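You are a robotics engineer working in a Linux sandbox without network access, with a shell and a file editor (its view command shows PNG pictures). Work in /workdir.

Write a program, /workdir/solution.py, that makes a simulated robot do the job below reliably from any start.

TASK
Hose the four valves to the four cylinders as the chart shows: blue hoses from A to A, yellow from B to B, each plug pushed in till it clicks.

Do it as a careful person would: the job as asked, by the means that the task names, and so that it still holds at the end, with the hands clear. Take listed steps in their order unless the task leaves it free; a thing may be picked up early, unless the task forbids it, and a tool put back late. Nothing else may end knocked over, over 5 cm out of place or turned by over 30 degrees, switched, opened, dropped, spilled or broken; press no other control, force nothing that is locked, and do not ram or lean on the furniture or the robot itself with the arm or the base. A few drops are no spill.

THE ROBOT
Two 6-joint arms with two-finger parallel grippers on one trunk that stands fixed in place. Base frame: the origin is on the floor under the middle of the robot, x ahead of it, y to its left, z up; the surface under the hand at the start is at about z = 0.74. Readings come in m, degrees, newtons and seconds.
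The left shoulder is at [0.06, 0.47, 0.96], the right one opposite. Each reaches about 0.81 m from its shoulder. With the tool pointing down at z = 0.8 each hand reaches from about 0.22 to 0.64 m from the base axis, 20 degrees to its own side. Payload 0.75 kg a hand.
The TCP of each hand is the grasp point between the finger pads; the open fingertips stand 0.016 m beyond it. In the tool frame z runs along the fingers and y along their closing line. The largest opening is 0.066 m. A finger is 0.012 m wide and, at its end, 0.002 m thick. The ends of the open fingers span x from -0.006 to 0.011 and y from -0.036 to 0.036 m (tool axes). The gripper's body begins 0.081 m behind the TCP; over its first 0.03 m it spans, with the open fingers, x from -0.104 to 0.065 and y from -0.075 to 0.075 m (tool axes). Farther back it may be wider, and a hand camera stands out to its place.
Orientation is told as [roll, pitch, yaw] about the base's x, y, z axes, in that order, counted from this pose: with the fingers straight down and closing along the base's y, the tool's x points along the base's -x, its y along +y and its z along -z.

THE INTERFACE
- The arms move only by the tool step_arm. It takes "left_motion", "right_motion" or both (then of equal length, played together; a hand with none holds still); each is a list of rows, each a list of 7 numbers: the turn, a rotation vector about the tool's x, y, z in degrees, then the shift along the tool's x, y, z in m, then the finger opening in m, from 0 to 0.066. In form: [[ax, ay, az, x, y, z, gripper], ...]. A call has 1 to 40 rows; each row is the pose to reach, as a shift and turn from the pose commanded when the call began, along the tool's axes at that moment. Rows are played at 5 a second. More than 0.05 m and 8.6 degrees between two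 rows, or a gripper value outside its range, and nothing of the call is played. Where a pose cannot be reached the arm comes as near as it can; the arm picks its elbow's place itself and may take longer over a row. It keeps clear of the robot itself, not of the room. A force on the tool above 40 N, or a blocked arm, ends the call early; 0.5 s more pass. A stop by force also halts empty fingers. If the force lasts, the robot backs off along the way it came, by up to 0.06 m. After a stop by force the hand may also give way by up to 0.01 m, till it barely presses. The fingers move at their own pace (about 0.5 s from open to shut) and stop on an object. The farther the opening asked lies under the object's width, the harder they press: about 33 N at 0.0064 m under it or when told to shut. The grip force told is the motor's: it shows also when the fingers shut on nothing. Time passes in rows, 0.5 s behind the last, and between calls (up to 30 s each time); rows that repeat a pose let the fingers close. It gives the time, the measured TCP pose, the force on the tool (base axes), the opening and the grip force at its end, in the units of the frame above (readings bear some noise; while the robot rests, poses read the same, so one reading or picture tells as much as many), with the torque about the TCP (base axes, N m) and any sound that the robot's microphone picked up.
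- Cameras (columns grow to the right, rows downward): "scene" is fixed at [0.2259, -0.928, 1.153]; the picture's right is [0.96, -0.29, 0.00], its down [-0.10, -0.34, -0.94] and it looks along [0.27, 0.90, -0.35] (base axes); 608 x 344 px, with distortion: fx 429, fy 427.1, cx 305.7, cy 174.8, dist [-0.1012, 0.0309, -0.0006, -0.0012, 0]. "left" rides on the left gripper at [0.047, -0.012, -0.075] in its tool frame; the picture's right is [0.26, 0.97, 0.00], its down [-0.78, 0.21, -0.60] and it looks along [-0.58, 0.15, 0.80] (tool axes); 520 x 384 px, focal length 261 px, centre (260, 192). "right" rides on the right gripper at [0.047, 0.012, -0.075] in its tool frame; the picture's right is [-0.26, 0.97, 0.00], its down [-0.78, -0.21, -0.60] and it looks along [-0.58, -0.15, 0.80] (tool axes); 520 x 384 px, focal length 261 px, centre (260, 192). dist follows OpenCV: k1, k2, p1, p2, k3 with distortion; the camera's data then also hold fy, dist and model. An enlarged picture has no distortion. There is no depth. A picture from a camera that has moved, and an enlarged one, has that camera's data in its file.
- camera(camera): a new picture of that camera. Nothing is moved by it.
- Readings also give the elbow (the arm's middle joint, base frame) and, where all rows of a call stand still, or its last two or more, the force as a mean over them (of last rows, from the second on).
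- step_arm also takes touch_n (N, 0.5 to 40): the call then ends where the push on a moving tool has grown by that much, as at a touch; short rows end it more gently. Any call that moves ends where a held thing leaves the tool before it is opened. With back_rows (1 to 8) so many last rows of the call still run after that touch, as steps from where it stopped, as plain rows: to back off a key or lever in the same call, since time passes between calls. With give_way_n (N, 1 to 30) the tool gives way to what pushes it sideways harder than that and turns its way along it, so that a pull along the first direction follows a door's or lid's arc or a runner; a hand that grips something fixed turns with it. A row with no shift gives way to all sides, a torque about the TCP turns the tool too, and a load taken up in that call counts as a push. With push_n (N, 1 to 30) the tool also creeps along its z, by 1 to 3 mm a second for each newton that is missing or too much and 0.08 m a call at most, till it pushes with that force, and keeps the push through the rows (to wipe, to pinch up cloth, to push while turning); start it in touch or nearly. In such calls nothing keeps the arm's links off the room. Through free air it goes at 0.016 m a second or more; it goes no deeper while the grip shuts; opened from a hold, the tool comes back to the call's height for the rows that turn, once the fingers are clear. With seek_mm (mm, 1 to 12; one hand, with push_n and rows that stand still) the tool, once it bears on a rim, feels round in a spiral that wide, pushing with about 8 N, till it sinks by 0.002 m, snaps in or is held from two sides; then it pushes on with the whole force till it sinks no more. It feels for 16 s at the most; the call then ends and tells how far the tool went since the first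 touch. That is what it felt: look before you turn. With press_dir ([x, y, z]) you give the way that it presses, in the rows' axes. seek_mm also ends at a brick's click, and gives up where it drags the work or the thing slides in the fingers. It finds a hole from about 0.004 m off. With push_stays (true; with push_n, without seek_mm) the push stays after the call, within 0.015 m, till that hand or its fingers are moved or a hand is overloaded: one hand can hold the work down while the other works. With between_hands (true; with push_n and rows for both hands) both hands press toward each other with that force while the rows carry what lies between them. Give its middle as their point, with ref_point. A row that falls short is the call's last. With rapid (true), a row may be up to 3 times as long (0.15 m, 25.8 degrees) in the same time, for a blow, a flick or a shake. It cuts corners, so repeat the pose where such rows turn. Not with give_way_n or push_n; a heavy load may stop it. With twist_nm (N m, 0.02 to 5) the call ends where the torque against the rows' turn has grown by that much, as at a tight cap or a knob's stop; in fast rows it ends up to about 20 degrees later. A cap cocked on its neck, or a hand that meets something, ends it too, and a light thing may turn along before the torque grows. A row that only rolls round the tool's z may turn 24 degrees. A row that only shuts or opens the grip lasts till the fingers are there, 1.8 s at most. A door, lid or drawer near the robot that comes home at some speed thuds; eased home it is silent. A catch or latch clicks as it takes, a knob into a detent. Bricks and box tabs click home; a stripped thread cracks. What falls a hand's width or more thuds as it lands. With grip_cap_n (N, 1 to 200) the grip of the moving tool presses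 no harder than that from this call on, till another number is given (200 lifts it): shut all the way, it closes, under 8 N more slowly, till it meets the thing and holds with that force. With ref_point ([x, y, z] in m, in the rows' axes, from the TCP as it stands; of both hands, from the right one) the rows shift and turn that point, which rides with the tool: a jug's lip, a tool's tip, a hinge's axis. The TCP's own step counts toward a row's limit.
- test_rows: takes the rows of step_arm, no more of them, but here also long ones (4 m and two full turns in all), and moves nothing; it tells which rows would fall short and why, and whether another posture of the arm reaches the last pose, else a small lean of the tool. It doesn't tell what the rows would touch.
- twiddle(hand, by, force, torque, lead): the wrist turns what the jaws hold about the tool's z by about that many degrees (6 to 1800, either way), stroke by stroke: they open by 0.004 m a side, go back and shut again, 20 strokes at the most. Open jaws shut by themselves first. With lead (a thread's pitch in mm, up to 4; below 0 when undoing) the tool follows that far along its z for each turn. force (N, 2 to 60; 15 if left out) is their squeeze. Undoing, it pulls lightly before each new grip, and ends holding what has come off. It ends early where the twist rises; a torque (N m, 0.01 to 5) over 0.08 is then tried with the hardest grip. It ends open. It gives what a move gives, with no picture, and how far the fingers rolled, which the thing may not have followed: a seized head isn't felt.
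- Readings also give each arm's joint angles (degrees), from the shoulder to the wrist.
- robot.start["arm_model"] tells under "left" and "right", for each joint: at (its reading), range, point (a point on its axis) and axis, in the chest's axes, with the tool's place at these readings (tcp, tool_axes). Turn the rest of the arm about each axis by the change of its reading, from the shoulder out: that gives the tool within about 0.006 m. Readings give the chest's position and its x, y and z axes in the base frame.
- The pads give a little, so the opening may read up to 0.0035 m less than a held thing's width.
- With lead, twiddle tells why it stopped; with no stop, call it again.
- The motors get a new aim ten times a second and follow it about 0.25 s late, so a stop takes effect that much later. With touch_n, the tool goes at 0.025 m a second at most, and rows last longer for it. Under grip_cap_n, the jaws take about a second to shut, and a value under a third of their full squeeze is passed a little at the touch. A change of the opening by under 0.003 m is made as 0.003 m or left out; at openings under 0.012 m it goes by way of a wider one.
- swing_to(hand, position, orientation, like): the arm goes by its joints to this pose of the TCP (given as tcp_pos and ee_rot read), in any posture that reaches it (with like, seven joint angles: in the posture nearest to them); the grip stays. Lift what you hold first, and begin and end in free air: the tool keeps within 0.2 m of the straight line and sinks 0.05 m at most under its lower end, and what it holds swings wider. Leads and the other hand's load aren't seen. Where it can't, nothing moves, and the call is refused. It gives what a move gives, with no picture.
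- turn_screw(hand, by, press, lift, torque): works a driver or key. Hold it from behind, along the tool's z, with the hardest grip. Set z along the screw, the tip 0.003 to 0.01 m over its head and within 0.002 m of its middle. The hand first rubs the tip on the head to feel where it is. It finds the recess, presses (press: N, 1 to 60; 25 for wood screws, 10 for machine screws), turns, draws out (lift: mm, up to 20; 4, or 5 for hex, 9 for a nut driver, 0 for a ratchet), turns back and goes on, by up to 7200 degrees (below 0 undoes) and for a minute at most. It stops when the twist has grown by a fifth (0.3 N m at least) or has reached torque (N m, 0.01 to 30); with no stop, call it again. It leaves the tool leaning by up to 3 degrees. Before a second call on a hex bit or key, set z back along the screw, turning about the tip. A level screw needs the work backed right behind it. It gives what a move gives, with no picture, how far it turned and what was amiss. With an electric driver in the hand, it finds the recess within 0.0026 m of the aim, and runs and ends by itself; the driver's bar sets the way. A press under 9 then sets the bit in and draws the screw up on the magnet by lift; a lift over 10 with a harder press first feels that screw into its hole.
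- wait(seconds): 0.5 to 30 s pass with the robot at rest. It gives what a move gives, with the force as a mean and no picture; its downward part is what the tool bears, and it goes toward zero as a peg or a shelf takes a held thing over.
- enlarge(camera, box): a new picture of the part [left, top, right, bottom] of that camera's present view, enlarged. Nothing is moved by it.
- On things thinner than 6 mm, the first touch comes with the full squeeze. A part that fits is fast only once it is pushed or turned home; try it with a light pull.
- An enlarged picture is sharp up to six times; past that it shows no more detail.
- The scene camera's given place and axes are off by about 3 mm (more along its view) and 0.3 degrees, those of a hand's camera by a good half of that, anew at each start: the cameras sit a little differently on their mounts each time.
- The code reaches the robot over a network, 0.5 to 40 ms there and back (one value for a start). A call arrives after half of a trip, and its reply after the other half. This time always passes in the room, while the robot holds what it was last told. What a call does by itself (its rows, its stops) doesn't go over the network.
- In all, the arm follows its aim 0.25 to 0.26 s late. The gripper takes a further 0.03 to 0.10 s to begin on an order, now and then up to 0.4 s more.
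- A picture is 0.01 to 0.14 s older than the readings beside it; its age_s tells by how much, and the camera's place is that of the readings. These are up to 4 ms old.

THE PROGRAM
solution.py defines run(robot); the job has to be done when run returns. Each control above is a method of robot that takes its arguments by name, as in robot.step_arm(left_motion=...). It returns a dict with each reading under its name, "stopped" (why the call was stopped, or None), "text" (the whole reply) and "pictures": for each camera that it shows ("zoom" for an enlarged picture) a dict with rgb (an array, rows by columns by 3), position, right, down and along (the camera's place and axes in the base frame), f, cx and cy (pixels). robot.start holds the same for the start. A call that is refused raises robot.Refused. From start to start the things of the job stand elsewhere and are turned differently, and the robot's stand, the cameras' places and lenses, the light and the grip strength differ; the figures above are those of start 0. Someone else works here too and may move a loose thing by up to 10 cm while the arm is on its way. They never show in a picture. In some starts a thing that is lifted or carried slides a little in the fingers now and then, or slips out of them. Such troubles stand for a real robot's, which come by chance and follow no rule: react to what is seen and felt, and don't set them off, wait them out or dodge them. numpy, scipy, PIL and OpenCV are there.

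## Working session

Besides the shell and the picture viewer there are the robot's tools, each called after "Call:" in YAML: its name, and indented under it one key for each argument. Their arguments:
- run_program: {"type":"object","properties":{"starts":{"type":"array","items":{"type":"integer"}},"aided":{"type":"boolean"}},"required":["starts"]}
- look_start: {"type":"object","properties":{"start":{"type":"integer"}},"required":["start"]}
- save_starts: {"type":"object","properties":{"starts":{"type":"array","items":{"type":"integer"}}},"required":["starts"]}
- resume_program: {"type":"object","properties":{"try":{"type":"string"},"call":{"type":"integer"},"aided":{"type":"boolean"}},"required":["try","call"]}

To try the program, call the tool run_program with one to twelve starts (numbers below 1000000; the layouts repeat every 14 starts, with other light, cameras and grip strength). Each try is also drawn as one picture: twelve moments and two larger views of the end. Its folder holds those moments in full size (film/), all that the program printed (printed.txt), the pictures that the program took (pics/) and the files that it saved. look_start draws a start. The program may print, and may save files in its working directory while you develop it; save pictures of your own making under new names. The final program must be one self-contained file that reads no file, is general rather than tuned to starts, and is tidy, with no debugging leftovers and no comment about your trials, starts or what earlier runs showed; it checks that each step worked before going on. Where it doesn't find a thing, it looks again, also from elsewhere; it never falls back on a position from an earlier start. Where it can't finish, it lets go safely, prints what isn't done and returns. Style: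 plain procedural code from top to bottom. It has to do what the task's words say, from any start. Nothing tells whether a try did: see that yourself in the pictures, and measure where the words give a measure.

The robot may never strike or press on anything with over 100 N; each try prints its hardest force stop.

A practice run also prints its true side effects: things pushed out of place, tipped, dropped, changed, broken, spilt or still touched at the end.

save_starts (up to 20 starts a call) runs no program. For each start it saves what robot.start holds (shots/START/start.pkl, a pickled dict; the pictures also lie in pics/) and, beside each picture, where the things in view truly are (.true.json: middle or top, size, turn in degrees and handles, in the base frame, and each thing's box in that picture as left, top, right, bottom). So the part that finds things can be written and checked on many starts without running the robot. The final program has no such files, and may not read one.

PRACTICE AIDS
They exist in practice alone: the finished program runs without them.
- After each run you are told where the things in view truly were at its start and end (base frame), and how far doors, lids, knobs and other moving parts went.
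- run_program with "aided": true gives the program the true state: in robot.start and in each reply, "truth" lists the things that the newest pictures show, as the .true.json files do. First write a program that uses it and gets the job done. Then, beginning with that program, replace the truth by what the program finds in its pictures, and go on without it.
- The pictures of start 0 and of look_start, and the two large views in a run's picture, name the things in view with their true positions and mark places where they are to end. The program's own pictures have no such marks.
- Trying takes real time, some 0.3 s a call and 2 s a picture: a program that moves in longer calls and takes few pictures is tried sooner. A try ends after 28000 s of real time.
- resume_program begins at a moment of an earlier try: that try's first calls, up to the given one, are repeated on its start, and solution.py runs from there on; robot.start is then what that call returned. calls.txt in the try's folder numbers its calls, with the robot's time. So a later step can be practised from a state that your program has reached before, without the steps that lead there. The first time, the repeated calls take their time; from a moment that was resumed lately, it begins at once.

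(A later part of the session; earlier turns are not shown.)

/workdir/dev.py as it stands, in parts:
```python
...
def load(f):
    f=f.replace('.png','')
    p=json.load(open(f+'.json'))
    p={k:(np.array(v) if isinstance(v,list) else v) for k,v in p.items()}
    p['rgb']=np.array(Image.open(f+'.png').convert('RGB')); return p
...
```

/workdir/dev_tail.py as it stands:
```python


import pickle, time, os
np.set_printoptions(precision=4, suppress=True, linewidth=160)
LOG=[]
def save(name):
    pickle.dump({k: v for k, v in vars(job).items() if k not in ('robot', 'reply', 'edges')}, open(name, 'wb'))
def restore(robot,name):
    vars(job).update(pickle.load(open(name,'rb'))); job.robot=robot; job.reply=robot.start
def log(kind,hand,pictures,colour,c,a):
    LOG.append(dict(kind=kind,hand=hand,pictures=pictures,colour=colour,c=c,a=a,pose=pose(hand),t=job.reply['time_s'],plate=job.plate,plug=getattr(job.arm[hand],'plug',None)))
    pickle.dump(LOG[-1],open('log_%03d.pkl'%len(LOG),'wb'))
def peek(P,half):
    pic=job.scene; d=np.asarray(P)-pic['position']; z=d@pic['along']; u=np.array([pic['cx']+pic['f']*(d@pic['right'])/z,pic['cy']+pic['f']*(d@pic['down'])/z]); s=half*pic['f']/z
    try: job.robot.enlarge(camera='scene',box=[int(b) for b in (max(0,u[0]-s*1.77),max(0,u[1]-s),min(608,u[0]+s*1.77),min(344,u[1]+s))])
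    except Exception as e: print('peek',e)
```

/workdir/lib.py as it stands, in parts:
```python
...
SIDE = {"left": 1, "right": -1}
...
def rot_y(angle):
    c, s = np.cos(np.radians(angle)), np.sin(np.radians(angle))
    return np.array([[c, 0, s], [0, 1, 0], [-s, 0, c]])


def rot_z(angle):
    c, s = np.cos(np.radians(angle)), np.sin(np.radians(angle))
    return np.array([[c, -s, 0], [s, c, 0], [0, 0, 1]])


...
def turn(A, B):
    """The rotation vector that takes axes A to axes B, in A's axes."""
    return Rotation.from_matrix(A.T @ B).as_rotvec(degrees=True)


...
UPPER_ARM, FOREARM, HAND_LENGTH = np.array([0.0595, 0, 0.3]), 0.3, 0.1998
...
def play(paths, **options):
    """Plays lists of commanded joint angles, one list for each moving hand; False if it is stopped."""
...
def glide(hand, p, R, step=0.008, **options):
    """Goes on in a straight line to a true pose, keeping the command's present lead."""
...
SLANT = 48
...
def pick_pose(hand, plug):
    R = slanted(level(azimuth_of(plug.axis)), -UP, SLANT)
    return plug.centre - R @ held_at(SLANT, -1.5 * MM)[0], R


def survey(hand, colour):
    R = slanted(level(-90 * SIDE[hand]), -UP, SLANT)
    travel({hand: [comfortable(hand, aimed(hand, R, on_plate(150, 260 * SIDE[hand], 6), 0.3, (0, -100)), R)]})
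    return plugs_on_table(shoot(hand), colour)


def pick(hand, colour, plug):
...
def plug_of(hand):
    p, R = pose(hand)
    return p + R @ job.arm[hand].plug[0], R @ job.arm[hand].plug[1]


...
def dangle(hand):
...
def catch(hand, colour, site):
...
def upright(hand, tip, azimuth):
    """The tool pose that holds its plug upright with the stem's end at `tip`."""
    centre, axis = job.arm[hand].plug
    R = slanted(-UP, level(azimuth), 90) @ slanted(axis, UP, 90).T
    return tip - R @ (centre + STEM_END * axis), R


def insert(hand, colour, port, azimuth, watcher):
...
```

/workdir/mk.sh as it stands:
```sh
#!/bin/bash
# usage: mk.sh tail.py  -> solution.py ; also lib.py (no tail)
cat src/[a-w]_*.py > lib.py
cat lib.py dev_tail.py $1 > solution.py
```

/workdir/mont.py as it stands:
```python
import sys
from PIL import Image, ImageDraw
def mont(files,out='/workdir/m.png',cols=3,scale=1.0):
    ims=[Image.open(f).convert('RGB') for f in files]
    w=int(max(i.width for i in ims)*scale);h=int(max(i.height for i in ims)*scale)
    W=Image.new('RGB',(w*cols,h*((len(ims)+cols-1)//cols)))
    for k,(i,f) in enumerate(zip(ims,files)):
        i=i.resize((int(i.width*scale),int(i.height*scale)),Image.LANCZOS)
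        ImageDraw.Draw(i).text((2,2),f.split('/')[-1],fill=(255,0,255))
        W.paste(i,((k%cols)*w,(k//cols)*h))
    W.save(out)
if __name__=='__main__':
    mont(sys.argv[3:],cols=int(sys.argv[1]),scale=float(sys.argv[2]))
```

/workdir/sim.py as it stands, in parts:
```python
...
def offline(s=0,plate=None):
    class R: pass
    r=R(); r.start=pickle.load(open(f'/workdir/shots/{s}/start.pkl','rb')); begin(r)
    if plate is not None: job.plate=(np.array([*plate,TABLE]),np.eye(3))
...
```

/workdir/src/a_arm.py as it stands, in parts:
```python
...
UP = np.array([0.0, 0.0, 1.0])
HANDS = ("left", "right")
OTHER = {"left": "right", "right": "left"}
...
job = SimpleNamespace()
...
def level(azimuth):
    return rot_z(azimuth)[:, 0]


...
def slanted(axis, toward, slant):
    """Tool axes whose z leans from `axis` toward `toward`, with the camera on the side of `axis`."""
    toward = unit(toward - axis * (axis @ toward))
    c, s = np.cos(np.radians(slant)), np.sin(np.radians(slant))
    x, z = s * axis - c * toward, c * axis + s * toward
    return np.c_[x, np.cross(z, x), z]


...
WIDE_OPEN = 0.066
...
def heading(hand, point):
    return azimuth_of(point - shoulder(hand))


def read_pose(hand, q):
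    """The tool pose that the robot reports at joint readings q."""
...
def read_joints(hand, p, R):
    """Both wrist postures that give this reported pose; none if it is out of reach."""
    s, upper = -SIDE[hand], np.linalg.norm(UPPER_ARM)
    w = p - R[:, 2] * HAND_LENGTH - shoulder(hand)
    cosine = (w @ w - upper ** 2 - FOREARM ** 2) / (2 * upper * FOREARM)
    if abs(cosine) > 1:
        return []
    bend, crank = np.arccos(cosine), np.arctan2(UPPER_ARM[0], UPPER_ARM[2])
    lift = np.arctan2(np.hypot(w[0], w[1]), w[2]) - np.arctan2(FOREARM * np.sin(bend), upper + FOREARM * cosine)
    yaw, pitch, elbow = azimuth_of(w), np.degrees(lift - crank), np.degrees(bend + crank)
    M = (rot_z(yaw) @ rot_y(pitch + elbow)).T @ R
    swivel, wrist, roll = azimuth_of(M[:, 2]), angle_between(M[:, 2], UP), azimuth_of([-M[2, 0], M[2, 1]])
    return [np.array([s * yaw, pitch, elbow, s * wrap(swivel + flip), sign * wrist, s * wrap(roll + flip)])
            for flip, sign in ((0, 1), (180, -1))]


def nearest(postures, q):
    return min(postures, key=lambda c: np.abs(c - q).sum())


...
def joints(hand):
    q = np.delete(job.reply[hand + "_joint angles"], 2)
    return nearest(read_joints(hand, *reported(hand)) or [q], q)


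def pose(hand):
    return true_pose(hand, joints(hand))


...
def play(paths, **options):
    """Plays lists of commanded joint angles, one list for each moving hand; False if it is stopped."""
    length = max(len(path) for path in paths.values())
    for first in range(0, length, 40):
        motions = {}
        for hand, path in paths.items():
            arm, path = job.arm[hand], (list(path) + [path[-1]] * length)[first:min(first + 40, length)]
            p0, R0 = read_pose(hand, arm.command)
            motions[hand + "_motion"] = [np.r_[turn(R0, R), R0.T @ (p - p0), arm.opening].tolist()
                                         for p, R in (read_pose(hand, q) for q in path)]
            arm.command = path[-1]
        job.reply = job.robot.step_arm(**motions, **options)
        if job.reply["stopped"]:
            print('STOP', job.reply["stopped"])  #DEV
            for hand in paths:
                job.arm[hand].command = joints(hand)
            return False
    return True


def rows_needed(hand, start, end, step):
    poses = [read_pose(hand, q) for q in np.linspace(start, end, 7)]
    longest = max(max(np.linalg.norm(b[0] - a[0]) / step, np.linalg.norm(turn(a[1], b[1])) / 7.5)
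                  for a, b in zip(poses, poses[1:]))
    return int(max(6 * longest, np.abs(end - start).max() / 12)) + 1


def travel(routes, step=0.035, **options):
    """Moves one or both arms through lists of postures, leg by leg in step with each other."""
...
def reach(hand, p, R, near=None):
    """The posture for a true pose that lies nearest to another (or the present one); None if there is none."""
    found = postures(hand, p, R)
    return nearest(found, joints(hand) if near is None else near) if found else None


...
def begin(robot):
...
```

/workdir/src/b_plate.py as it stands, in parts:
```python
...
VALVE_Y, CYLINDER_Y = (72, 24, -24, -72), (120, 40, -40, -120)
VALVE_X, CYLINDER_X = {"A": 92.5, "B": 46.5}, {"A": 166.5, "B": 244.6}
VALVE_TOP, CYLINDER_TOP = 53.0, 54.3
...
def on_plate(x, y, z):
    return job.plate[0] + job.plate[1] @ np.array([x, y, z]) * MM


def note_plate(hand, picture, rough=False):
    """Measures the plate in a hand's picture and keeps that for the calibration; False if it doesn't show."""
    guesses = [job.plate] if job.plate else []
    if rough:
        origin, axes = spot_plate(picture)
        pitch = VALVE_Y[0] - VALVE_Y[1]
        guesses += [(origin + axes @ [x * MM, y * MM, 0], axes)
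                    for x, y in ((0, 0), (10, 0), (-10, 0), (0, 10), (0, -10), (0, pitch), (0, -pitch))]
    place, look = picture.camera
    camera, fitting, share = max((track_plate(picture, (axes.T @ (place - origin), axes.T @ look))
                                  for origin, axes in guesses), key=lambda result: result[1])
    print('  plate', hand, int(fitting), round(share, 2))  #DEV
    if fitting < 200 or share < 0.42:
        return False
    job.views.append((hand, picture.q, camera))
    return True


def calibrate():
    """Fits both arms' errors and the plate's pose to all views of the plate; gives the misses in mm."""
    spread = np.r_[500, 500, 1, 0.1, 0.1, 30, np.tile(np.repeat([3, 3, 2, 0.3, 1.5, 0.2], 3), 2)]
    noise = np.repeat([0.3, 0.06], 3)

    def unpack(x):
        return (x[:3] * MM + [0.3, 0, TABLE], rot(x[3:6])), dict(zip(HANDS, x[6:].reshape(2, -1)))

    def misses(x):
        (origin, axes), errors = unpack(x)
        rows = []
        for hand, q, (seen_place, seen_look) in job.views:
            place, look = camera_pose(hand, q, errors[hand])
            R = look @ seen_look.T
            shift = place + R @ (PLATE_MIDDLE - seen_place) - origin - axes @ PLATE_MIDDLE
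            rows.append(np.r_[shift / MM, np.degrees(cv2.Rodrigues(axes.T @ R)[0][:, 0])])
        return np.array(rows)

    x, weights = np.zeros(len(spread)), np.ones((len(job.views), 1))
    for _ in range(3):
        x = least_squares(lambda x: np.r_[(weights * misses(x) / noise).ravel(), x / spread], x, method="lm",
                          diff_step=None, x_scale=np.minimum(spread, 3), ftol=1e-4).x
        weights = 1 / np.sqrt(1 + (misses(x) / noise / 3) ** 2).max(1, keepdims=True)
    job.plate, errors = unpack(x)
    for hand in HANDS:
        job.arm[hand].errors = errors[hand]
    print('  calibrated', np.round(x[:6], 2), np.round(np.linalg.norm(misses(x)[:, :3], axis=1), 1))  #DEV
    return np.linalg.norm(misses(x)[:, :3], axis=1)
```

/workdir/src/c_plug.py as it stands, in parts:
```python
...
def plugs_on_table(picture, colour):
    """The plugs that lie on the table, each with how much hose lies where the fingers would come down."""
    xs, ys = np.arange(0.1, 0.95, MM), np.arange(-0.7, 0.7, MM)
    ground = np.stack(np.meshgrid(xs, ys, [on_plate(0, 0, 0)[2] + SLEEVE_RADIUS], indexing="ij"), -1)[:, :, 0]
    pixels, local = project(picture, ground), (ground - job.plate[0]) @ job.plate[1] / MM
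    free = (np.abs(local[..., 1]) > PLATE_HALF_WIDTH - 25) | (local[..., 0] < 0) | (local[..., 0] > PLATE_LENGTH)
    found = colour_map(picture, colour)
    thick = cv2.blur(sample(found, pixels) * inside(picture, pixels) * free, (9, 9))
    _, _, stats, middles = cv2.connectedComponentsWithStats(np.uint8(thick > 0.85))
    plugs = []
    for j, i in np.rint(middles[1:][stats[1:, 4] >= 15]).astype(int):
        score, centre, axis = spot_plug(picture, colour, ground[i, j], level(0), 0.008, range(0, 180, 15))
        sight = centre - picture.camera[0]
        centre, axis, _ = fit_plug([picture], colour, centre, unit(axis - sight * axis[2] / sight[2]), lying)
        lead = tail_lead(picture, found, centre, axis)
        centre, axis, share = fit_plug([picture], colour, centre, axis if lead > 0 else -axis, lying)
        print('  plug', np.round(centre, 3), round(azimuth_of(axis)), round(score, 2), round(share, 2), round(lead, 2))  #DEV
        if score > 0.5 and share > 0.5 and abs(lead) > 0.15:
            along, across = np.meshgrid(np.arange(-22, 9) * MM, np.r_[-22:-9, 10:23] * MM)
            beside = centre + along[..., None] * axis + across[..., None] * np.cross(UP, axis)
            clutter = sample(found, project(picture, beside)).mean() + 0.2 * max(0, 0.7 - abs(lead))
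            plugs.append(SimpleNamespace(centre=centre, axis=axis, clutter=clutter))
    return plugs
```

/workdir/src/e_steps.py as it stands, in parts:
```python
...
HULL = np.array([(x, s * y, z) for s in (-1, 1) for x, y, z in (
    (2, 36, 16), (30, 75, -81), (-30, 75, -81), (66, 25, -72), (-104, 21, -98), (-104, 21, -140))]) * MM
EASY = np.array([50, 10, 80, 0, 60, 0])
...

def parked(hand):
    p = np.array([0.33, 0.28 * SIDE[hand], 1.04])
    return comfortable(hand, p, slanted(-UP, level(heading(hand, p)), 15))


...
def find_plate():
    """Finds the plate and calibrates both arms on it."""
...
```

```bash
cd /workdir
python3 - <<'EOF'
s=open('src/e_steps.py').read()
s=s.replace('''def parked(hand):''','''def off_platform(p, R):
    """Whether the gripper keeps clear of the platform that the robot's arms stand on."""
    hull = p + HULL @ R.T
    return np.all((hull[:, 0] > 0.182) | (hull[:, 2] > 0.85))


def parked(hand):''')
open('src/e_steps.py','w').write(s)
s=open('src/a_arm.py').read()
s=s.replace('''            return False
    return True


def rows_needed''','''            return False
    for hand in paths:
        arm = job.arm[hand]
        if np.abs(arm.command - joints(hand)).max() > 60:
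            print('BRANCH', hand, arm.command, joints(hand))  #DEV
            arm.command = nearest(read_joints(hand, *read_pose(hand, arm.command)), joints(hand))
    return True


def rows_needed''')
s=s.replace('''    if abs(cosine) > 1:
        return []
    bend, crank = np.arccos(cosine), np.arctan2''','''    if abs(cosine) > 1:
        return []
    bend, crank = np.arccos(cosine), np.arctan2''')
open('src/a_arm.py','w').write(s)
s=open('src/b_plate.py').read()
s=s.replace("    print('  plate', hand, int(fitting), round(share, 2))  #DEV\n","    if share < 0.6: print('  plate', hand, int(fitting), round(share, 2))  #DEV\n")
s=s.replace("    print('  calibrated'","    if len(job.views) >= 14: print('  calibrated'").replace("diff_step=None, ","")
open('src/b_plate.py','w').write(s)
s=open('src/c_plug.py').read()
s=s.replace("        print('  plug'","        if 0: print('  plug'")
open('src/c_plug.py','w').write(s)
EOF
cat > tail.py <<'EOF'
def portof(n):
    if n[0].isdigit(): return on_plate(VALVE_X[n[1]],VALVE_Y[int(n[0])-1],VALVE_TOP)
    return on_plate(CYLINDER_X[n[1]],CYLINDER_Y['SHJP'.index(n[0])],CYLINDER_TOP)
def easy(h,p,R): return reach(h,p,R,EASY)
def hose(colour,ends):
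    X='left' if colour=='blue' else 'right'; Y=OTHER[X]
    job.arm[X].opening=job.arm[Y].opening=WIDE_OPEN
    plugs=[p for p in survey(X,colour) if reach(X,*pick_pose(X,p)) is not None and off_platform(*pick_pose(X,p))]
    pick(X,colour,min(plugs,key=lambda p:p.clutter+0.05*p.centre[0]))
    site=dangle(X); catch(Y,colour,site)
    c=plug_of(Y)[0]
    mid=c+0.15*level(heading(X,c)+180)+0.05*UP
    q=easy(X,*upright(X,mid,heading(X,mid))); print('mid',q,joints(X))
    p,R=pose(X)
    travel({X:[reach(X,p-0.06*UP+0.04*level(heading(X,c)+180),R),q]})
    peek(c+0.05*UP,0.16)
    (h1,n1),(h2,n2)=ends; P1,P2=portof(n1),portof(n2); a1,a2=heading(h1,P1),heading(h2,P2)
    W=P1-0.15*level(heading(h2,P1))+0.06*UP
    travel({h1:[easy(h1,*upright(h1,P1+0.12*UP,a1)),easy(h1,*upright(h1,P1+0.03*UP,a1))],
            h2:[easy(h2,*upright(h2,W+0.08*UP,heading(h2,P1))),easy(h2,*upright(h2,W,heading(h2,P1)))]})
    peek(on_plate(130,0,100),0.16); print(joints(h1),joints(h2))
    insert(h1,colour,P1,a1,h2)
    W=P2-0.17*level(heading(h1,P2))+0.08*UP; job.arm[h1].opening=WIDE_OPEN
    travel({h1:[easy(h1,W,slanted(-UP,level(heading(h1,P2)),SLANT))]})
    travel({h2:[easy(h2,*upright(h2,P2+0.06*UP,a2)),easy(h2,*upright(h2,P2+0.03*UP,a2))]}); print(joints(h1),joints(h2))
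    insert(h2,colour,P2,a2,h1)
    travel({h:[parked(h)] for h in HANDS})
    peek(on_plate(130,0,100),0.14)
def run(robot):
    begin(robot); job.scene={k:v for k,v in robot.start['pictures']['scene'].items() if k!='rgb'}
    find_plate(); save('state.pkl')
    hose('blue',[('left','HA'),('right','1A')])
    hose('yellow',[('right','JB'),('left','4B')])
EOF
./mk.sh tail.py
```

```text
(no output)
```

Call:
run_program:
  starts: [13]

```text
start 13: the program ran to its end; ended at 274 s after 149 calls; force stops 0; side effects: none; picture: runs/014_start13/film.png
truly, at the start (base frame, m): blue air hose middle [0.292, 0.245, 0.743]; blue hose plug middle [0.282, 0.143, 0.746], turned 11.0 degrees; blue hose plug middle [0.326, 0.148, 0.746], turned 45.0 degrees; blue air hose middle [0.36, 0.281, 0.743]; blue hose plug middle [0.387, 0.183, 0.746], turned 35.0 degrees; blue hose plug middle [0.426, 0.203, 0.746], turned 75.0 degrees; blue air hose middle [0.472, 0.277, 0.743]; blue hose plug middle [0.469, 0.175, 0.746], turned 17.0 degrees; blue hose plug middle [0.512, 0.183, 0.746], turned 25.0 degrees; blue air hose middle [0.614, 0.277, 0.743]; blue hose plug middle [0.567, 0.188, 0.746], turned -9.0 degrees; blue hose plug middle [0.609, 0.176, 0.746], turned -1.0 degrees; yellow air hose middle [0.315, -0.348, 0.743]; yellow hose plug middle [0.297, -0.247, 0.746], turned 2.0 degrees; yellow hose plug middle [0.341, -0.249, 0.746], turned 175.0 degrees; yellow air hose middle [0.402, -0.362, 0.743]
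truly, at the end (base frame, m): blue air hose middle [0.447, -0.021, 0.831]; blue hose plug middle [0.472, -0.01, 0.806], turned 136.0 degrees; blue hose plug middle [0.397, 0.021, 0.809], turned 80.0 degrees; blue air hose middle [0.36, 0.281, 0.743]; blue hose plug middle [0.387, 0.183, 0.746], turned 35.0 degrees; blue hose plug middle [0.426, 0.203, 0.746], turned 75.0 degrees; blue air hose middle [0.472, 0.277, 0.743]; blue hose plug middle [0.469, 0.175, 0.746], turned 17.0 degrees; blue hose plug middle [0.512, 0.183, 0.746], turned 25.0 degrees; blue air hose middle [0.614, 0.277, 0.743]; blue hose plug middle [0.567, 0.188, 0.746], turned -9.0 degrees; blue hose plug middle [0.609, 0.176, 0.746], turned -1.0 degrees; yellow air hose middle [0.45, -0.107, 0.802]; yellow hose plug middle [0.601, -0.083, 0.771], turned -135.0 degrees; yellow hose plug middle [0.352, -0.123, 0.809], turned 92.0 degrees; yellow air hose middle [0.402, -0.362, 0.743]
9 164.0956]
[37.1254 33.8813 92.9654 -6.8916  6.8076  7.6197] [47.528  27.0843 94.4363  6.0592 10.8494 -2.4217]
  settle right [ -5.8 -19.9 -17.3] [ -0.73  -0.11   2.54 -16.82   0.94  15.18]
  settle right [ 2.7 -3.6  0.5] [ -0.13  -0.05  -0.03 -12.82   0.17  12.68]
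  settle right [ 0.9 -1.9 -0.1] [ 0.   -0.06  0.3  -9.34 -0.49  9.35]
held right 0.59 [-1.5 -0.4  1. ] [ 0.   0.6 -0. ]
  settle right [ -5.8 -21.2 -17. ] [ -0.92  -0.21   2.64 -16.3    1.02  14.73]
  settle right [ 2.7 -3.6  0. ] [  0.01  -0.02   0.23 -26.86  -0.32  26.9 ]
  settle right [ 2.3 -1.2  0.4] [  0.01   0.1   -0.09 -13.68  -0.32  13.6 ]
BRANCH right [ 38.8206  37.9151  89.44    64.0875  -0.1361 -61.1055] [ 37.6979  37.9292  91.9234 -10.4218   1.762   11.9424]
tip [ 1.4 -2.4  1.8] [ 0.0036 -0.0093 -1.    ]
BRANCH right [ 38.8206  37.9151  89.44    64.0875  -0.1361 -61.1055] [ 37.6466  38.0332  92.5805 -21.2576  -0.3683  22.8394]
tip [ 2.5 -0.9  2.1] [ 0.0204  0.0082 -0.9998] 247.3 [2.2, 6.2, 4.5]
['the right tool went since the first touch: [0.0001, 0.0, -0.0003]'] ['stopped', 'text', 'the right tool went since the first touch', 'pictures']
BRANCH right [ 49.7069 -16.4911 163.9164  -0.4889 -18.4427   2.4674] [ 37.6417  36.751   96.1332 -39.7626   0.7951  41.0964]
[ 37.6574  36.7036  96.1775 -40.2369   0.8049  41.5813] [62.2251 41.0459 75.6396  2.89   16.4152  0.1188]
  settle left [ 2.3 -4.5 16.9] [ 0.05 -1.21 -0.1  -1.08 -0.89  0.62]
  settle left [ 0.   0.7 -1. ] [ 0.02 -0.    0.25 -0.78 -0.26  0.57]
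  settle left [-0.1  0.   0.6] [-0.01 -0.09  0.09  0.37 -0.05  0.07]
held left 0.89 [-2.   0.1 -0.3] [-0.3 -0.1  0.3]
  settle left [ 1.8 -2.7  7.5] [ 0.09 -0.42 -0.11 -2.24 -0.74  2.03]
  settle left [-0.3 -0.4  3.6] [-0.01 -0.45  0.41  0.82 -0.53 -0.98]
  settle left [ 1.9 -1.2  5.6] [-0.12 -0.3  -0.55  0.26  0.65 -0.13]
tip [ 1.4 -0.3  1.3] [ 0.0077 -0.0072 -0.9999]
STOP stopped in row 3 (left hand): it sank and bears again, or is held from two sides; the commanded pose is now the measured one
tip [ 2.3 -3.7 -5.3] [ 0.0267 -0.0189 -0.9995] 268.8 [-2.2, 5.7, 1.2]
['the left tool went since the first touch: [0.0006, -0.0028, -0.0067]', 'stopped in row 3 (left hand): it sank and bears again, or is held from two sides; the commanded pose is now the measured one'] ['stopped', 'text', 'the left tool went since the first touch', 'stopped in row 3 (left hand)', 'pictures']
BRANCH right [ 34.9902 -15.9625 110.5216   1.5264  67.3935   0.4574] [32.9916 61.2227 15.9842 -3.0719 82.3172  7.7072]
```

```bash
cd /workdir && head -62 runs/014_start13/printed.txt | cut -c1-220; ls runs/014_start13/pics | grep zoom.png | tr '\n' ' '
```

```text
  calibrated [  5.99 -53.01   0.44  -0.03   0.04  -0.61] [0.3 0.1 0.2 0.2 0.5 0.2 0.5 0.3 0.3 0.1 0.1 0.1 0.1 0.2]
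close 0.85 0.72 [-1.7 -0.8 -0.8] [ 0.1041 -0.9946 -0.0025]
  settle left [ 6.  -4.4  5.7] [ 0.08 -0.56 -0.72  0.36 -0.36 -0.27]
  settle left [ 0.1 -0.1 -0.1] [ 0.09 -0.01  0.03  0.36 -0.12 -0.16]
at plug [-0.9 -0.6  0.8]
opening 0.0114 (array([ 0.0014, -0.    ,  0.014 ]), array([ 0.742 , -0.    ,  0.6704]))
hang 80.8 0.88 0.72 [  6.9  24.8 -42.4] [ 0.0493 -0.0001 -0.9988]
hang 81.9 0.92 0.88 [-1.9 -6.9 -0.2] [ 0.0601  0.0134 -0.9981]
hang 82.9 0.88 0.86 [-0.3 -1.  -0.1] [ 0.0608  0.0094 -0.9981]
  settle right [ 1.8  1.4 11.8] [-0.04 -0.88 -0.29 -0.79 -0.21  0.32]
  settle right [ 0.5 -0.6  0.2] [ 0.03 -0.05 -0.01 -1.21  0.16  1.4 ]
  settle right [-1.   0.3  0.2] [ 0.05 -0.06  0.11  0.56 -0.12 -0.77]
near 0.9 [-1.1 -3.4  1.3] [ 0.0515 -0.0055 -0.9987]
at plug [-1.2  1.1 -0.1]
opening 0.011 (array([ 0.0045, -0.    ,  0.0111]), array([ 0.7278, -0.    ,  0.6857]))
mid [ 51.8475 -36.5417 144.1602   4.1268  26.4574  -0.7638] [ 49.4366   7.3399  54.8151  18.1808  70.4195 161.8757]
[48.1091 36.0758 85.6706  5.0073  9.9094 -1.3302] [ 48.0959   8.3042 126.5719  -0.5396  -5.5247   2.6285]
  settle left [ 2.3 -4.2 13.4] [ 0.11 -0.9  -0.4  -0.84 -0.31  0.63]
  settle left [-0.   0.2 -0.7] [ 0.06  0.06 -0.02 -2.56  0.02  2.62]
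held left 0.7 [-0.8 -1.1  1.2] [-0.2  0.5  0.3]
  settle left [ 3.1 -3.4 14. ] [ 0.06 -1.01 -0.28 -2.9  -0.4   2.59]
  settle left [ 0.3 -0.  -1.3] [-0.11  0.2  -0.19  3.32  0.21 -3.15]
  settle left [-0.1  0.3  0.3] [ 0.01 -0.08  0.02 -0.94  0.17  0.8 ]
tip [-0.4  0.8 -0.4] [ 0.0006  0.003  -1.    ]
STOP stopped in row 3 (left hand): it sank and bears again, or is held from two sides; the commanded pose is now the measured one
tip [  2.7  -5.1 -11.6] [ 0.0973 -0.1093 -0.9892] 123.8 [-3.4, 5.7, 2.3]
['the left tool went since the first touch: [0.0, -0.0004, -0.012]', 'heard: snap', 'stopped in row 3 (left hand): it sank and bears again, or is held from two sides; the commanded pose is now the measured one'] ['stoppe
[ 51.2938   3.1178 141.9409   3.3475 -13.2664   0.4743] [55.502  30.2135 96.5269 -7.531   2.9572  9.5021]
  settle right [ 5.4  2.8 13.5] [ -0.11  -0.94  -0.5  -24.49  -0.2   24.09]
  settle right [ 1.3 -0.9 -0.2] [-0.08  0.03  0.15 -7.7  -0.42  7.63]
  settle right [-0.6  0.4  0.5] [ 0.13 -0.06  0.14 -8.24 -0.32  7.99]
held right 0.56 [-2.   0.6 -3.5] [-0.   0.4  0. ]
  settle right [ 4.1  3.5 13.4] [ -0.05  -0.98  -0.32 -10.1   -0.54   9.5 ]
  settle right [ 1.9 -1.2  0.8] [ -0.15  -0.09  -0.06 -18.72   0.12  19.02]
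  settle right [-0.7 -0.5 -1.1] [ 0.09  0.03  0.26 -2.93 -0.38  2.99]
tip [-1.3  0.5  2. ] [ 0.0041 -0.0018 -1.    ]
tip [-2.1 -0.7 -3.6] [ 0.0474  0.0633 -0.9969] 160.9 [17.9, 27.4, 1.8]
['the right tool went since the first touch: [-0.0018, -0.0027, -0.0037]'] ['stopped', 'text', 'the right tool went since the first touch', 'pictures']
close 0.86 0.78 [-1.2  2.4 -0.6] [ 0.0456  0.9988 -0.017 ]
  settle right [ -5.6 -20.    0.4] [-1.95 -2.72  1.52 -6.62 -3.07  5.91]
  settle right [-2.9 -1.6 -3.3] [-0.11  0.61  0.62  1.55  0.08 -2.07]
  settle right [ 0.2 -0.1  0.3] [-0.02 -0.08 -0.07 -0.32 -0.05  0.62]
at plug [-0.4 -0.9 -1.4]
opening 0.0114 (array([0.0039, 0.    , 0.0133]), array([ 0.7322, -0.    ,  0.6811]))
hang 194.9 0.8 0.88 [ 16.5 -14.6 -62.9] [ 0.0426  0.007  -0.9991]
hang 196.0 0.85 0.76 [-1.3  6.3 -0.4] [ 0.0512 -0.0027 -0.9987]
hang 197.1 0.83 0.67 [-0.1  1.1 -0.3] [ 0.0489  0.001  -0.9988]
  settle left [ 0.8 -1.4 14.2] [ 0.12 -1.35  0.4  -2.09 -1.19  1.76]
  settle left [-0.4 -0.4 -1. ] [ 0.07  0.19 -0.4  -0.34  0.72  0.7 ]
  settle left [1.  1.3 0.5] [-0.19 -0.16  0.18  0.64 -0.05 -0.9 ]
near 0.84 [-1.6  2.3  2. ] [ 0.0527 -0.0049 -0.9986]
at plug [-0.3 -0.1  0.1]
opening 0.011 (array([0.0044, 0.    , 0.0116]), array([0.728 , 0.    , 0.6855]))
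mid [ 53.4427 -30.8344 144.2204   2.6675  17.938   -0.6172] [ 51.1927  12.7303  49.6466  15.6217  71.4709 164.0956]
[37.1254 33.8813 92.9654 -6.8916  6.8076  7.6197] [47.528  27.0843 94.4363  6.0592 10.8494 -2.4217]
  settle right [ -5.8 -19.9 -17.3] [ -0.73  -0.11   2.54 -16.82   0.94  15.18]
  settle right [ 2.7 -3.6  0.5] [ -0.13  -0.05  -0.03 -12.82   0.17  12.68]
  settle right [ 0.9 -1.9 -0.1] [ 0.   -0.06  0.3  -9.34 -0.49  9.35]
held right 0.59 [-1.5 -0.4  1. ] [ 0.   0.6 -0. ]
  settle right [ -5.8 -21.2 -17. ] [ -0.92  -0.21   2.64 -16.3    1.02  14.73]
  settle right [ 2.7 -3.6  0. ] [  0.01  -0.02   0.23 -26.86  -0.32  26.9 ]
  settle right [ 2.3 -1.2  0.4] [  0.01   0.1   -0.09 -13.68  -0.32  13.6 ]
043_zoom.png 053_zoom.png 055_zoom.png 057_zoom.png 062_zoom.png 065_zoom.png 069_zoom.png 071_zoom.png 075_zoom.png 076_zoom.png 084_zoom.png 085_zoom.png 094_zoom.png 095_zoom.png 103_zoom.png 104_zoom.png 108_zoom.png 113_zoom.png 124_zoom.png 126_zoom.png 128_zoom.png 133_zoom.png 135_zoom.png 138_zoom.png 141_zoom.png 145_zoom.png 146_zoom.png 154_zoom.png 155_zoom.png 163_zoom.png 164_zoom.png 171_zoom.png 172_zoom.png 176_zoom.png 
```

View /workdir/runs/014_start13/film.png

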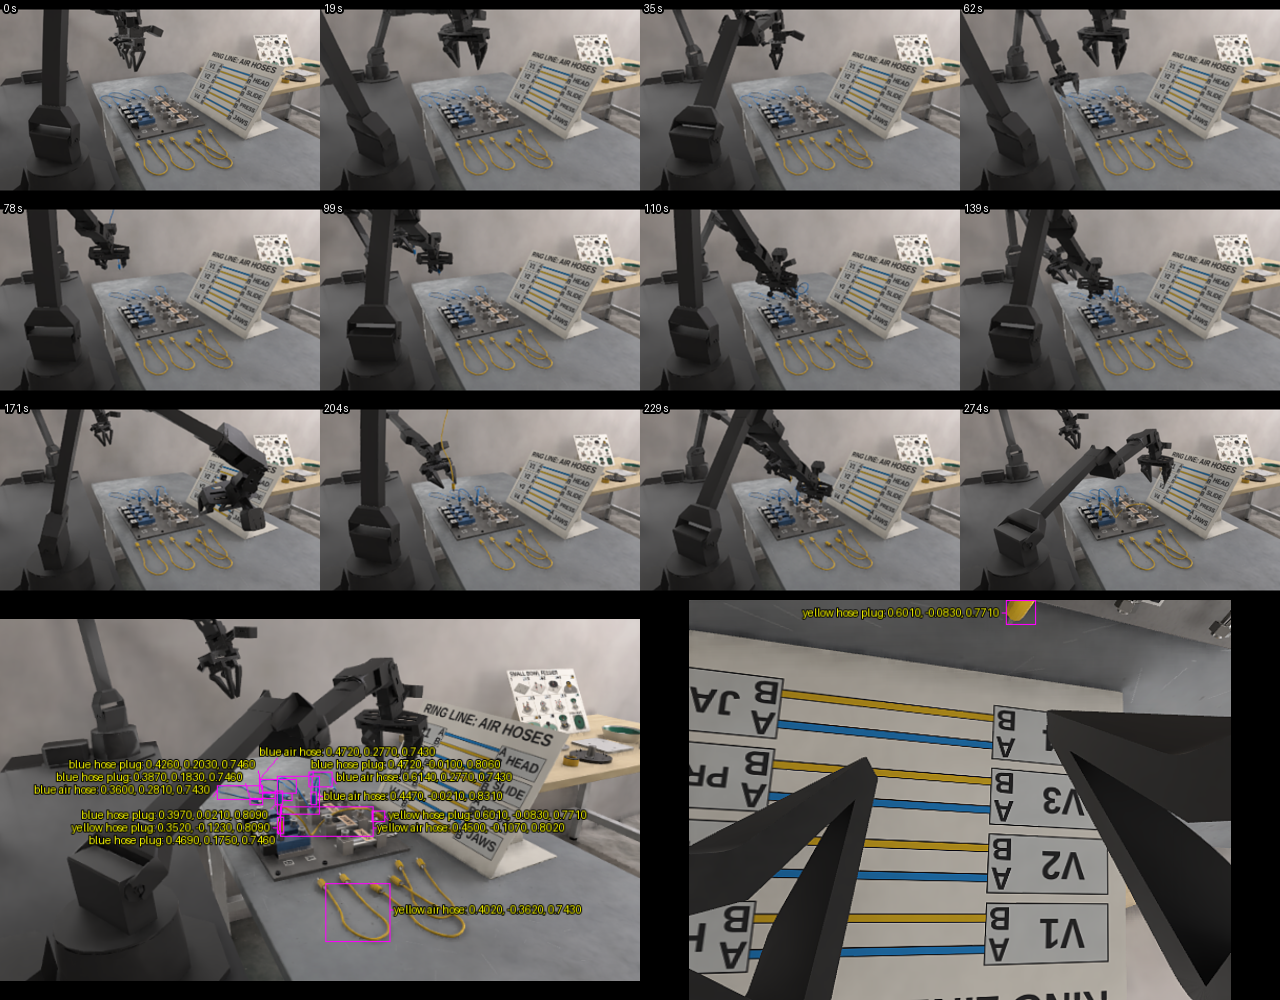

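```bash
cd /workdir && python3 mont.py 3 0.9 runs/014_start13/pics/{065,069,071,075,076,084,085,108,141,163,164,176}_zoom.png
```

```text
(no output)
```

View /workdir/m.png

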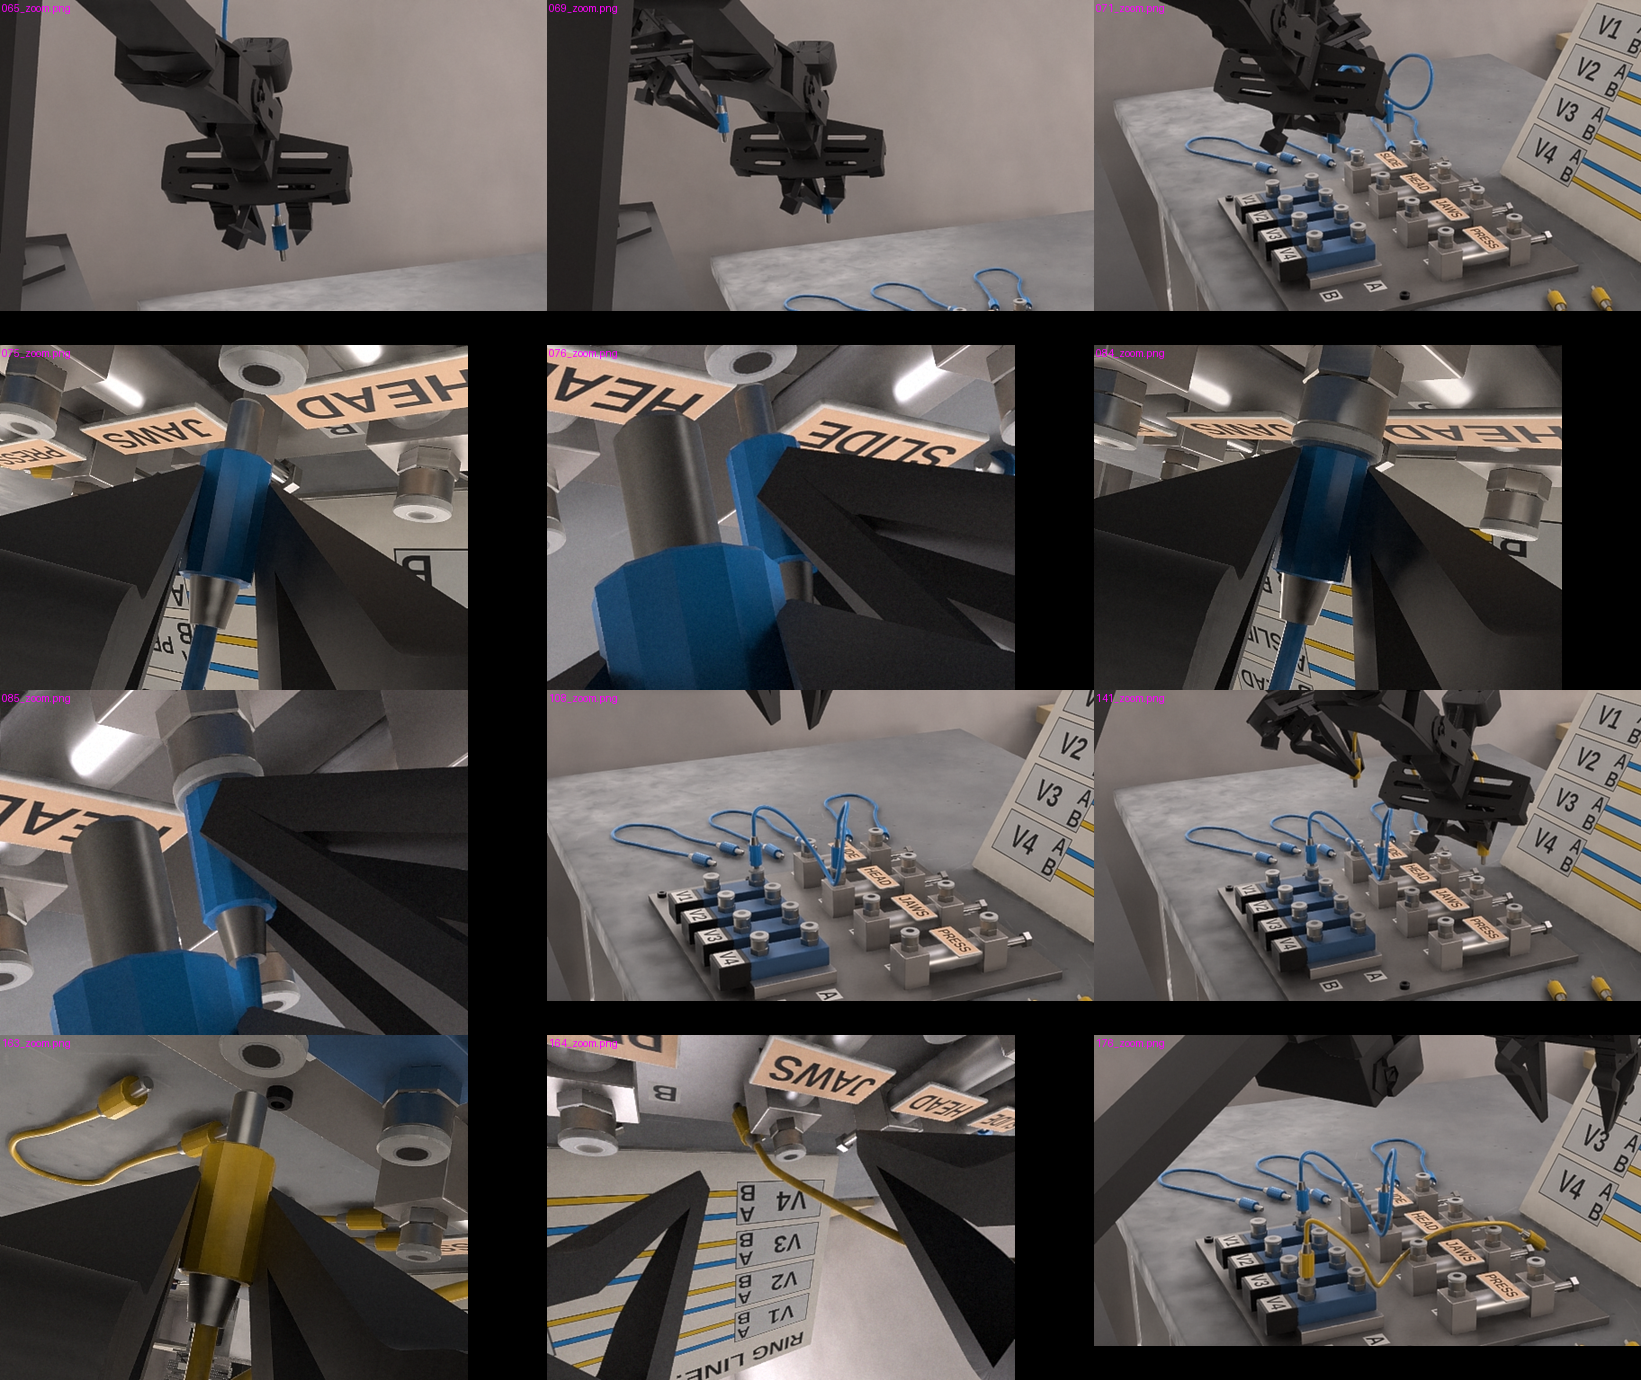

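```bash
cd /workdir
cat > t.py <<'EOF'
from sim import *
offline(3)
def jac(h,q):
    p,R=read_pose(h,q); J=[]
    for d in np.eye(6)*1e-3:
        p1,R1=read_pose(h,q+d); J.append(np.r_[(p1-p)/np.radians(1e-3),R@turn(R,R1)/1e-3])
    return np.array(J).T
pose0,start,log=pickle.load(open('runs/009_start3/log.pkl','rb'))
rows=[]
for h,q,qc,m,F,Mo,pic in log:
    qq=nearest(read_joints(h,*m),q); J=jac(h,qq); tau=J.T@np.r_[F,Mo]
    s=-SIDE[h]; R1=rot_z(s*qq[0])@rot_y(qq[1]); R2=R1@rot_y(qq[2]); p,R=m; ax=rot_z(s*qq[0])[:,1]
    g=lambda v,a: np.cross(v,-UP)@a
    f=[g(R1@UPPER_ARM,ax),g(R2[:,2]*.3,ax)]
    rows.append((h,qc-qq,tau,f,[g(R[:,2]*.1,J[3:,j]) for j in range(6)],[g(-R[:,0]*.1,J[3:,j]) for j in range(6)]))
for j in range(6):
    y=np.array([r[1][j] for r in rows]); t=np.array([r[2][j] for r in rows])
    cols=[t]
    if j==1: cols.append([r[3][0] for r in rows])
    if j in(1,2): cols.append([r[3][1] for r in rows])
    if j in (1,2,3,4): cols.append([r[4][j] for r in rows])
    if j in (3,4,5): cols.append([r[5][j] for r in rows])
    A=np.array(cols).T; w=np.linalg.lstsq(A,y,rcond=None)[0]
    print(j,'K Nm/rad',round(-57.3/w[0],1),w.round(2),'rms',np.std(y-A@w).round(3),'std y',y.std().round(2),'tau',np.abs(t).mean().round(2),np.abs(t).max().round(2))
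    print('    ',np.round(y-A[:,1:]@w[1:],2)[:16])
EOF
python3 t.py
```

```text
0 K Nm/rad 1769.3 [-0.03] rms 0.219 std y 0.22 tau 0.5 2.3
     [ 0.3   0.18  0.19 -0.07  0.04 -0.22 -0.01 -0.13 -0.35 -0.35  0.21  0.24 -0.26  0.02 -0.17 -0.03]
1 K Nm/rad 42847.7 [ -0.     0.12  -1.52 -13.57] rms 0.487 std y 0.55 tau 0.78 3.14
     [ 0.31  0.24 -0.22  0.22 -0.96  0.33 -0.89 -0.26  0.8   0.79 -0.45  0.65 -0.59  0.19 -0.72  0.37]
2 K Nm/rad 457.9 [-0.13 -2.52  3.19] rms 0.238 std y 0.54 tau 3.28 4.96
     [-0.52 -0.15  0.14 -0.34  0.27 -0.3  -1.02  0.03 -0.53 -0.8   0.39 -0.45  0.88 -0.33  0.38 -0.16]
3 K Nm/rad -175.3 [  0.33 -11.6    0.6 ] rms 0.209 std y 0.34 tau 0.24 0.55
     [-0.28 -0.52 -0.04  0.14 -0.04  0.22  0.44  0.22  0.16  0.22 -0.38 -0.06 -0.01  0.17 -0.12  0.05]
4 K Nm/rad -7350.8 [ 0.01 -8.2   1.81] rms 0.211 std y 0.25 tau 2.0 4.5
     [-0.01 -0.05  0.18 -0.02  0.13  0.03  0.37  0.09 -0.34  0.3  -0.18  0.2  -0.22  0.01  0.08 -0.1 ]
5 K Nm/rad 33.2 [-1.73 -3.06] rms 0.282 std y 0.26 tau 0.07 0.19
     [-0.36  0.32  0.22  0.36  0.26  0.13 -0.42  0.01  0.07  0.24  0.43  0.4   0.23  0.23  0.34  0.33]
```

```bash
cd /workdir && cat > tail.py <<'EOF'
def jac(h,q):
    p,R=read_pose(h,q); J=[]
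    for d in np.eye(6)*1e-3:
        p1,R1=read_pose(h,q+d); J.append(np.r_[(p1-p)/np.radians(1e-3),R@turn(R,R1)/1e-3])
    return np.array(J).T
def run(robot):
    begin(robot); out=[]
    rec=lambda tag: out.extend((tag,h,job.arm[h].command.copy(),joints(h),np.delete(job.reply[h+'_joint angles'],2),job.reply[h+'_force']) for h in HANDS)
    travel({h:[parked(h)] for h in HANDS})
    G=[((0.42,0.25,0.90),-UP,30,48),((0.62,0.22,0.86),-UP,10,48),((0.7,0.3,0.9),-UP,-25,48),((0.33,0.2,1.2),None,-15,40),((0.35,0.25,0.85),None,-55,48),((0.6,0.25,0.85),None,-60,48),((0.45,0.2,0.95),-UP,0,10)]
    for i,(p,ax,sw,th) in enumerate(G):
        qs={}
        for h in HANDS:
            P=np.array(p)*[1,SIDE[h],1]; u=level(heading(h,P)+sw*SIDE[h])
            qs[h]=reach(h,P,slanted(-UP,u,th) if ax is not None else slanted(u,-UP,th),EASY)
        travel({h:[qs[h]] for h in HANDS}); rec((i,'arr'))
        d=np.array([1,-1,1,1,-1,1])
        for k,s in enumerate((2.5,-2.5,-0.1,-0.1,-0.2,-0.5,3.4,0.1,0.2)):
            play({h:list(np.linspace(job.arm[h].command,job.arm[h].command+s*d,3)[1:]) for h in HANDS}); rec((i,s))
    travel({h:[parked(h)] for h in HANDS})
    pickle.dump(out,open('id.pkl','wb'))
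    h='right'; K=np.array([43,265,227,78,37,10.4])
    for P,sw in ((np.array([0.6,-0.5,0.745]),0),(np.array([0.55,-0.52,0.745]),30)):
        R=slanted(-UP,level(heading(h,P)+sw),48); job.arm[h].opening=0
        travel({h:[reach(h,P+0.15*UP,R,EASY),reach(h,P+0.04*UP,R,EASY)]}); glide(h,P-0.005*UP,R)
        q0=job.arm[h].command.copy(); p0,R0=pose(h); tip=R0@[0.0,0,0.016]
        for F in (5,10,15,20,25,30):
            f=-F*UP; dq=np.degrees(jac(h,joints(h)).T@np.r_[f,np.cross(tip,f)]/K)
            play({h:list(np.linspace(job.arm[h].command,q0+dq,4)[1:])}); p,R=pose(h)
            print(F,dq.round(1),((p+R@[0,0,.016]-p0-tip)*1000).round(1),(R0@turn(R0,R)).round(1),job.reply[h+'_force'],job.reply[h+'_moment'])
            if job.reply['stopped']: break
        travel({h:[reach(h,P+0.15*UP,R0,EASY)]})
EOF
./mk.sh tail.py
```

```text
(no output)
```

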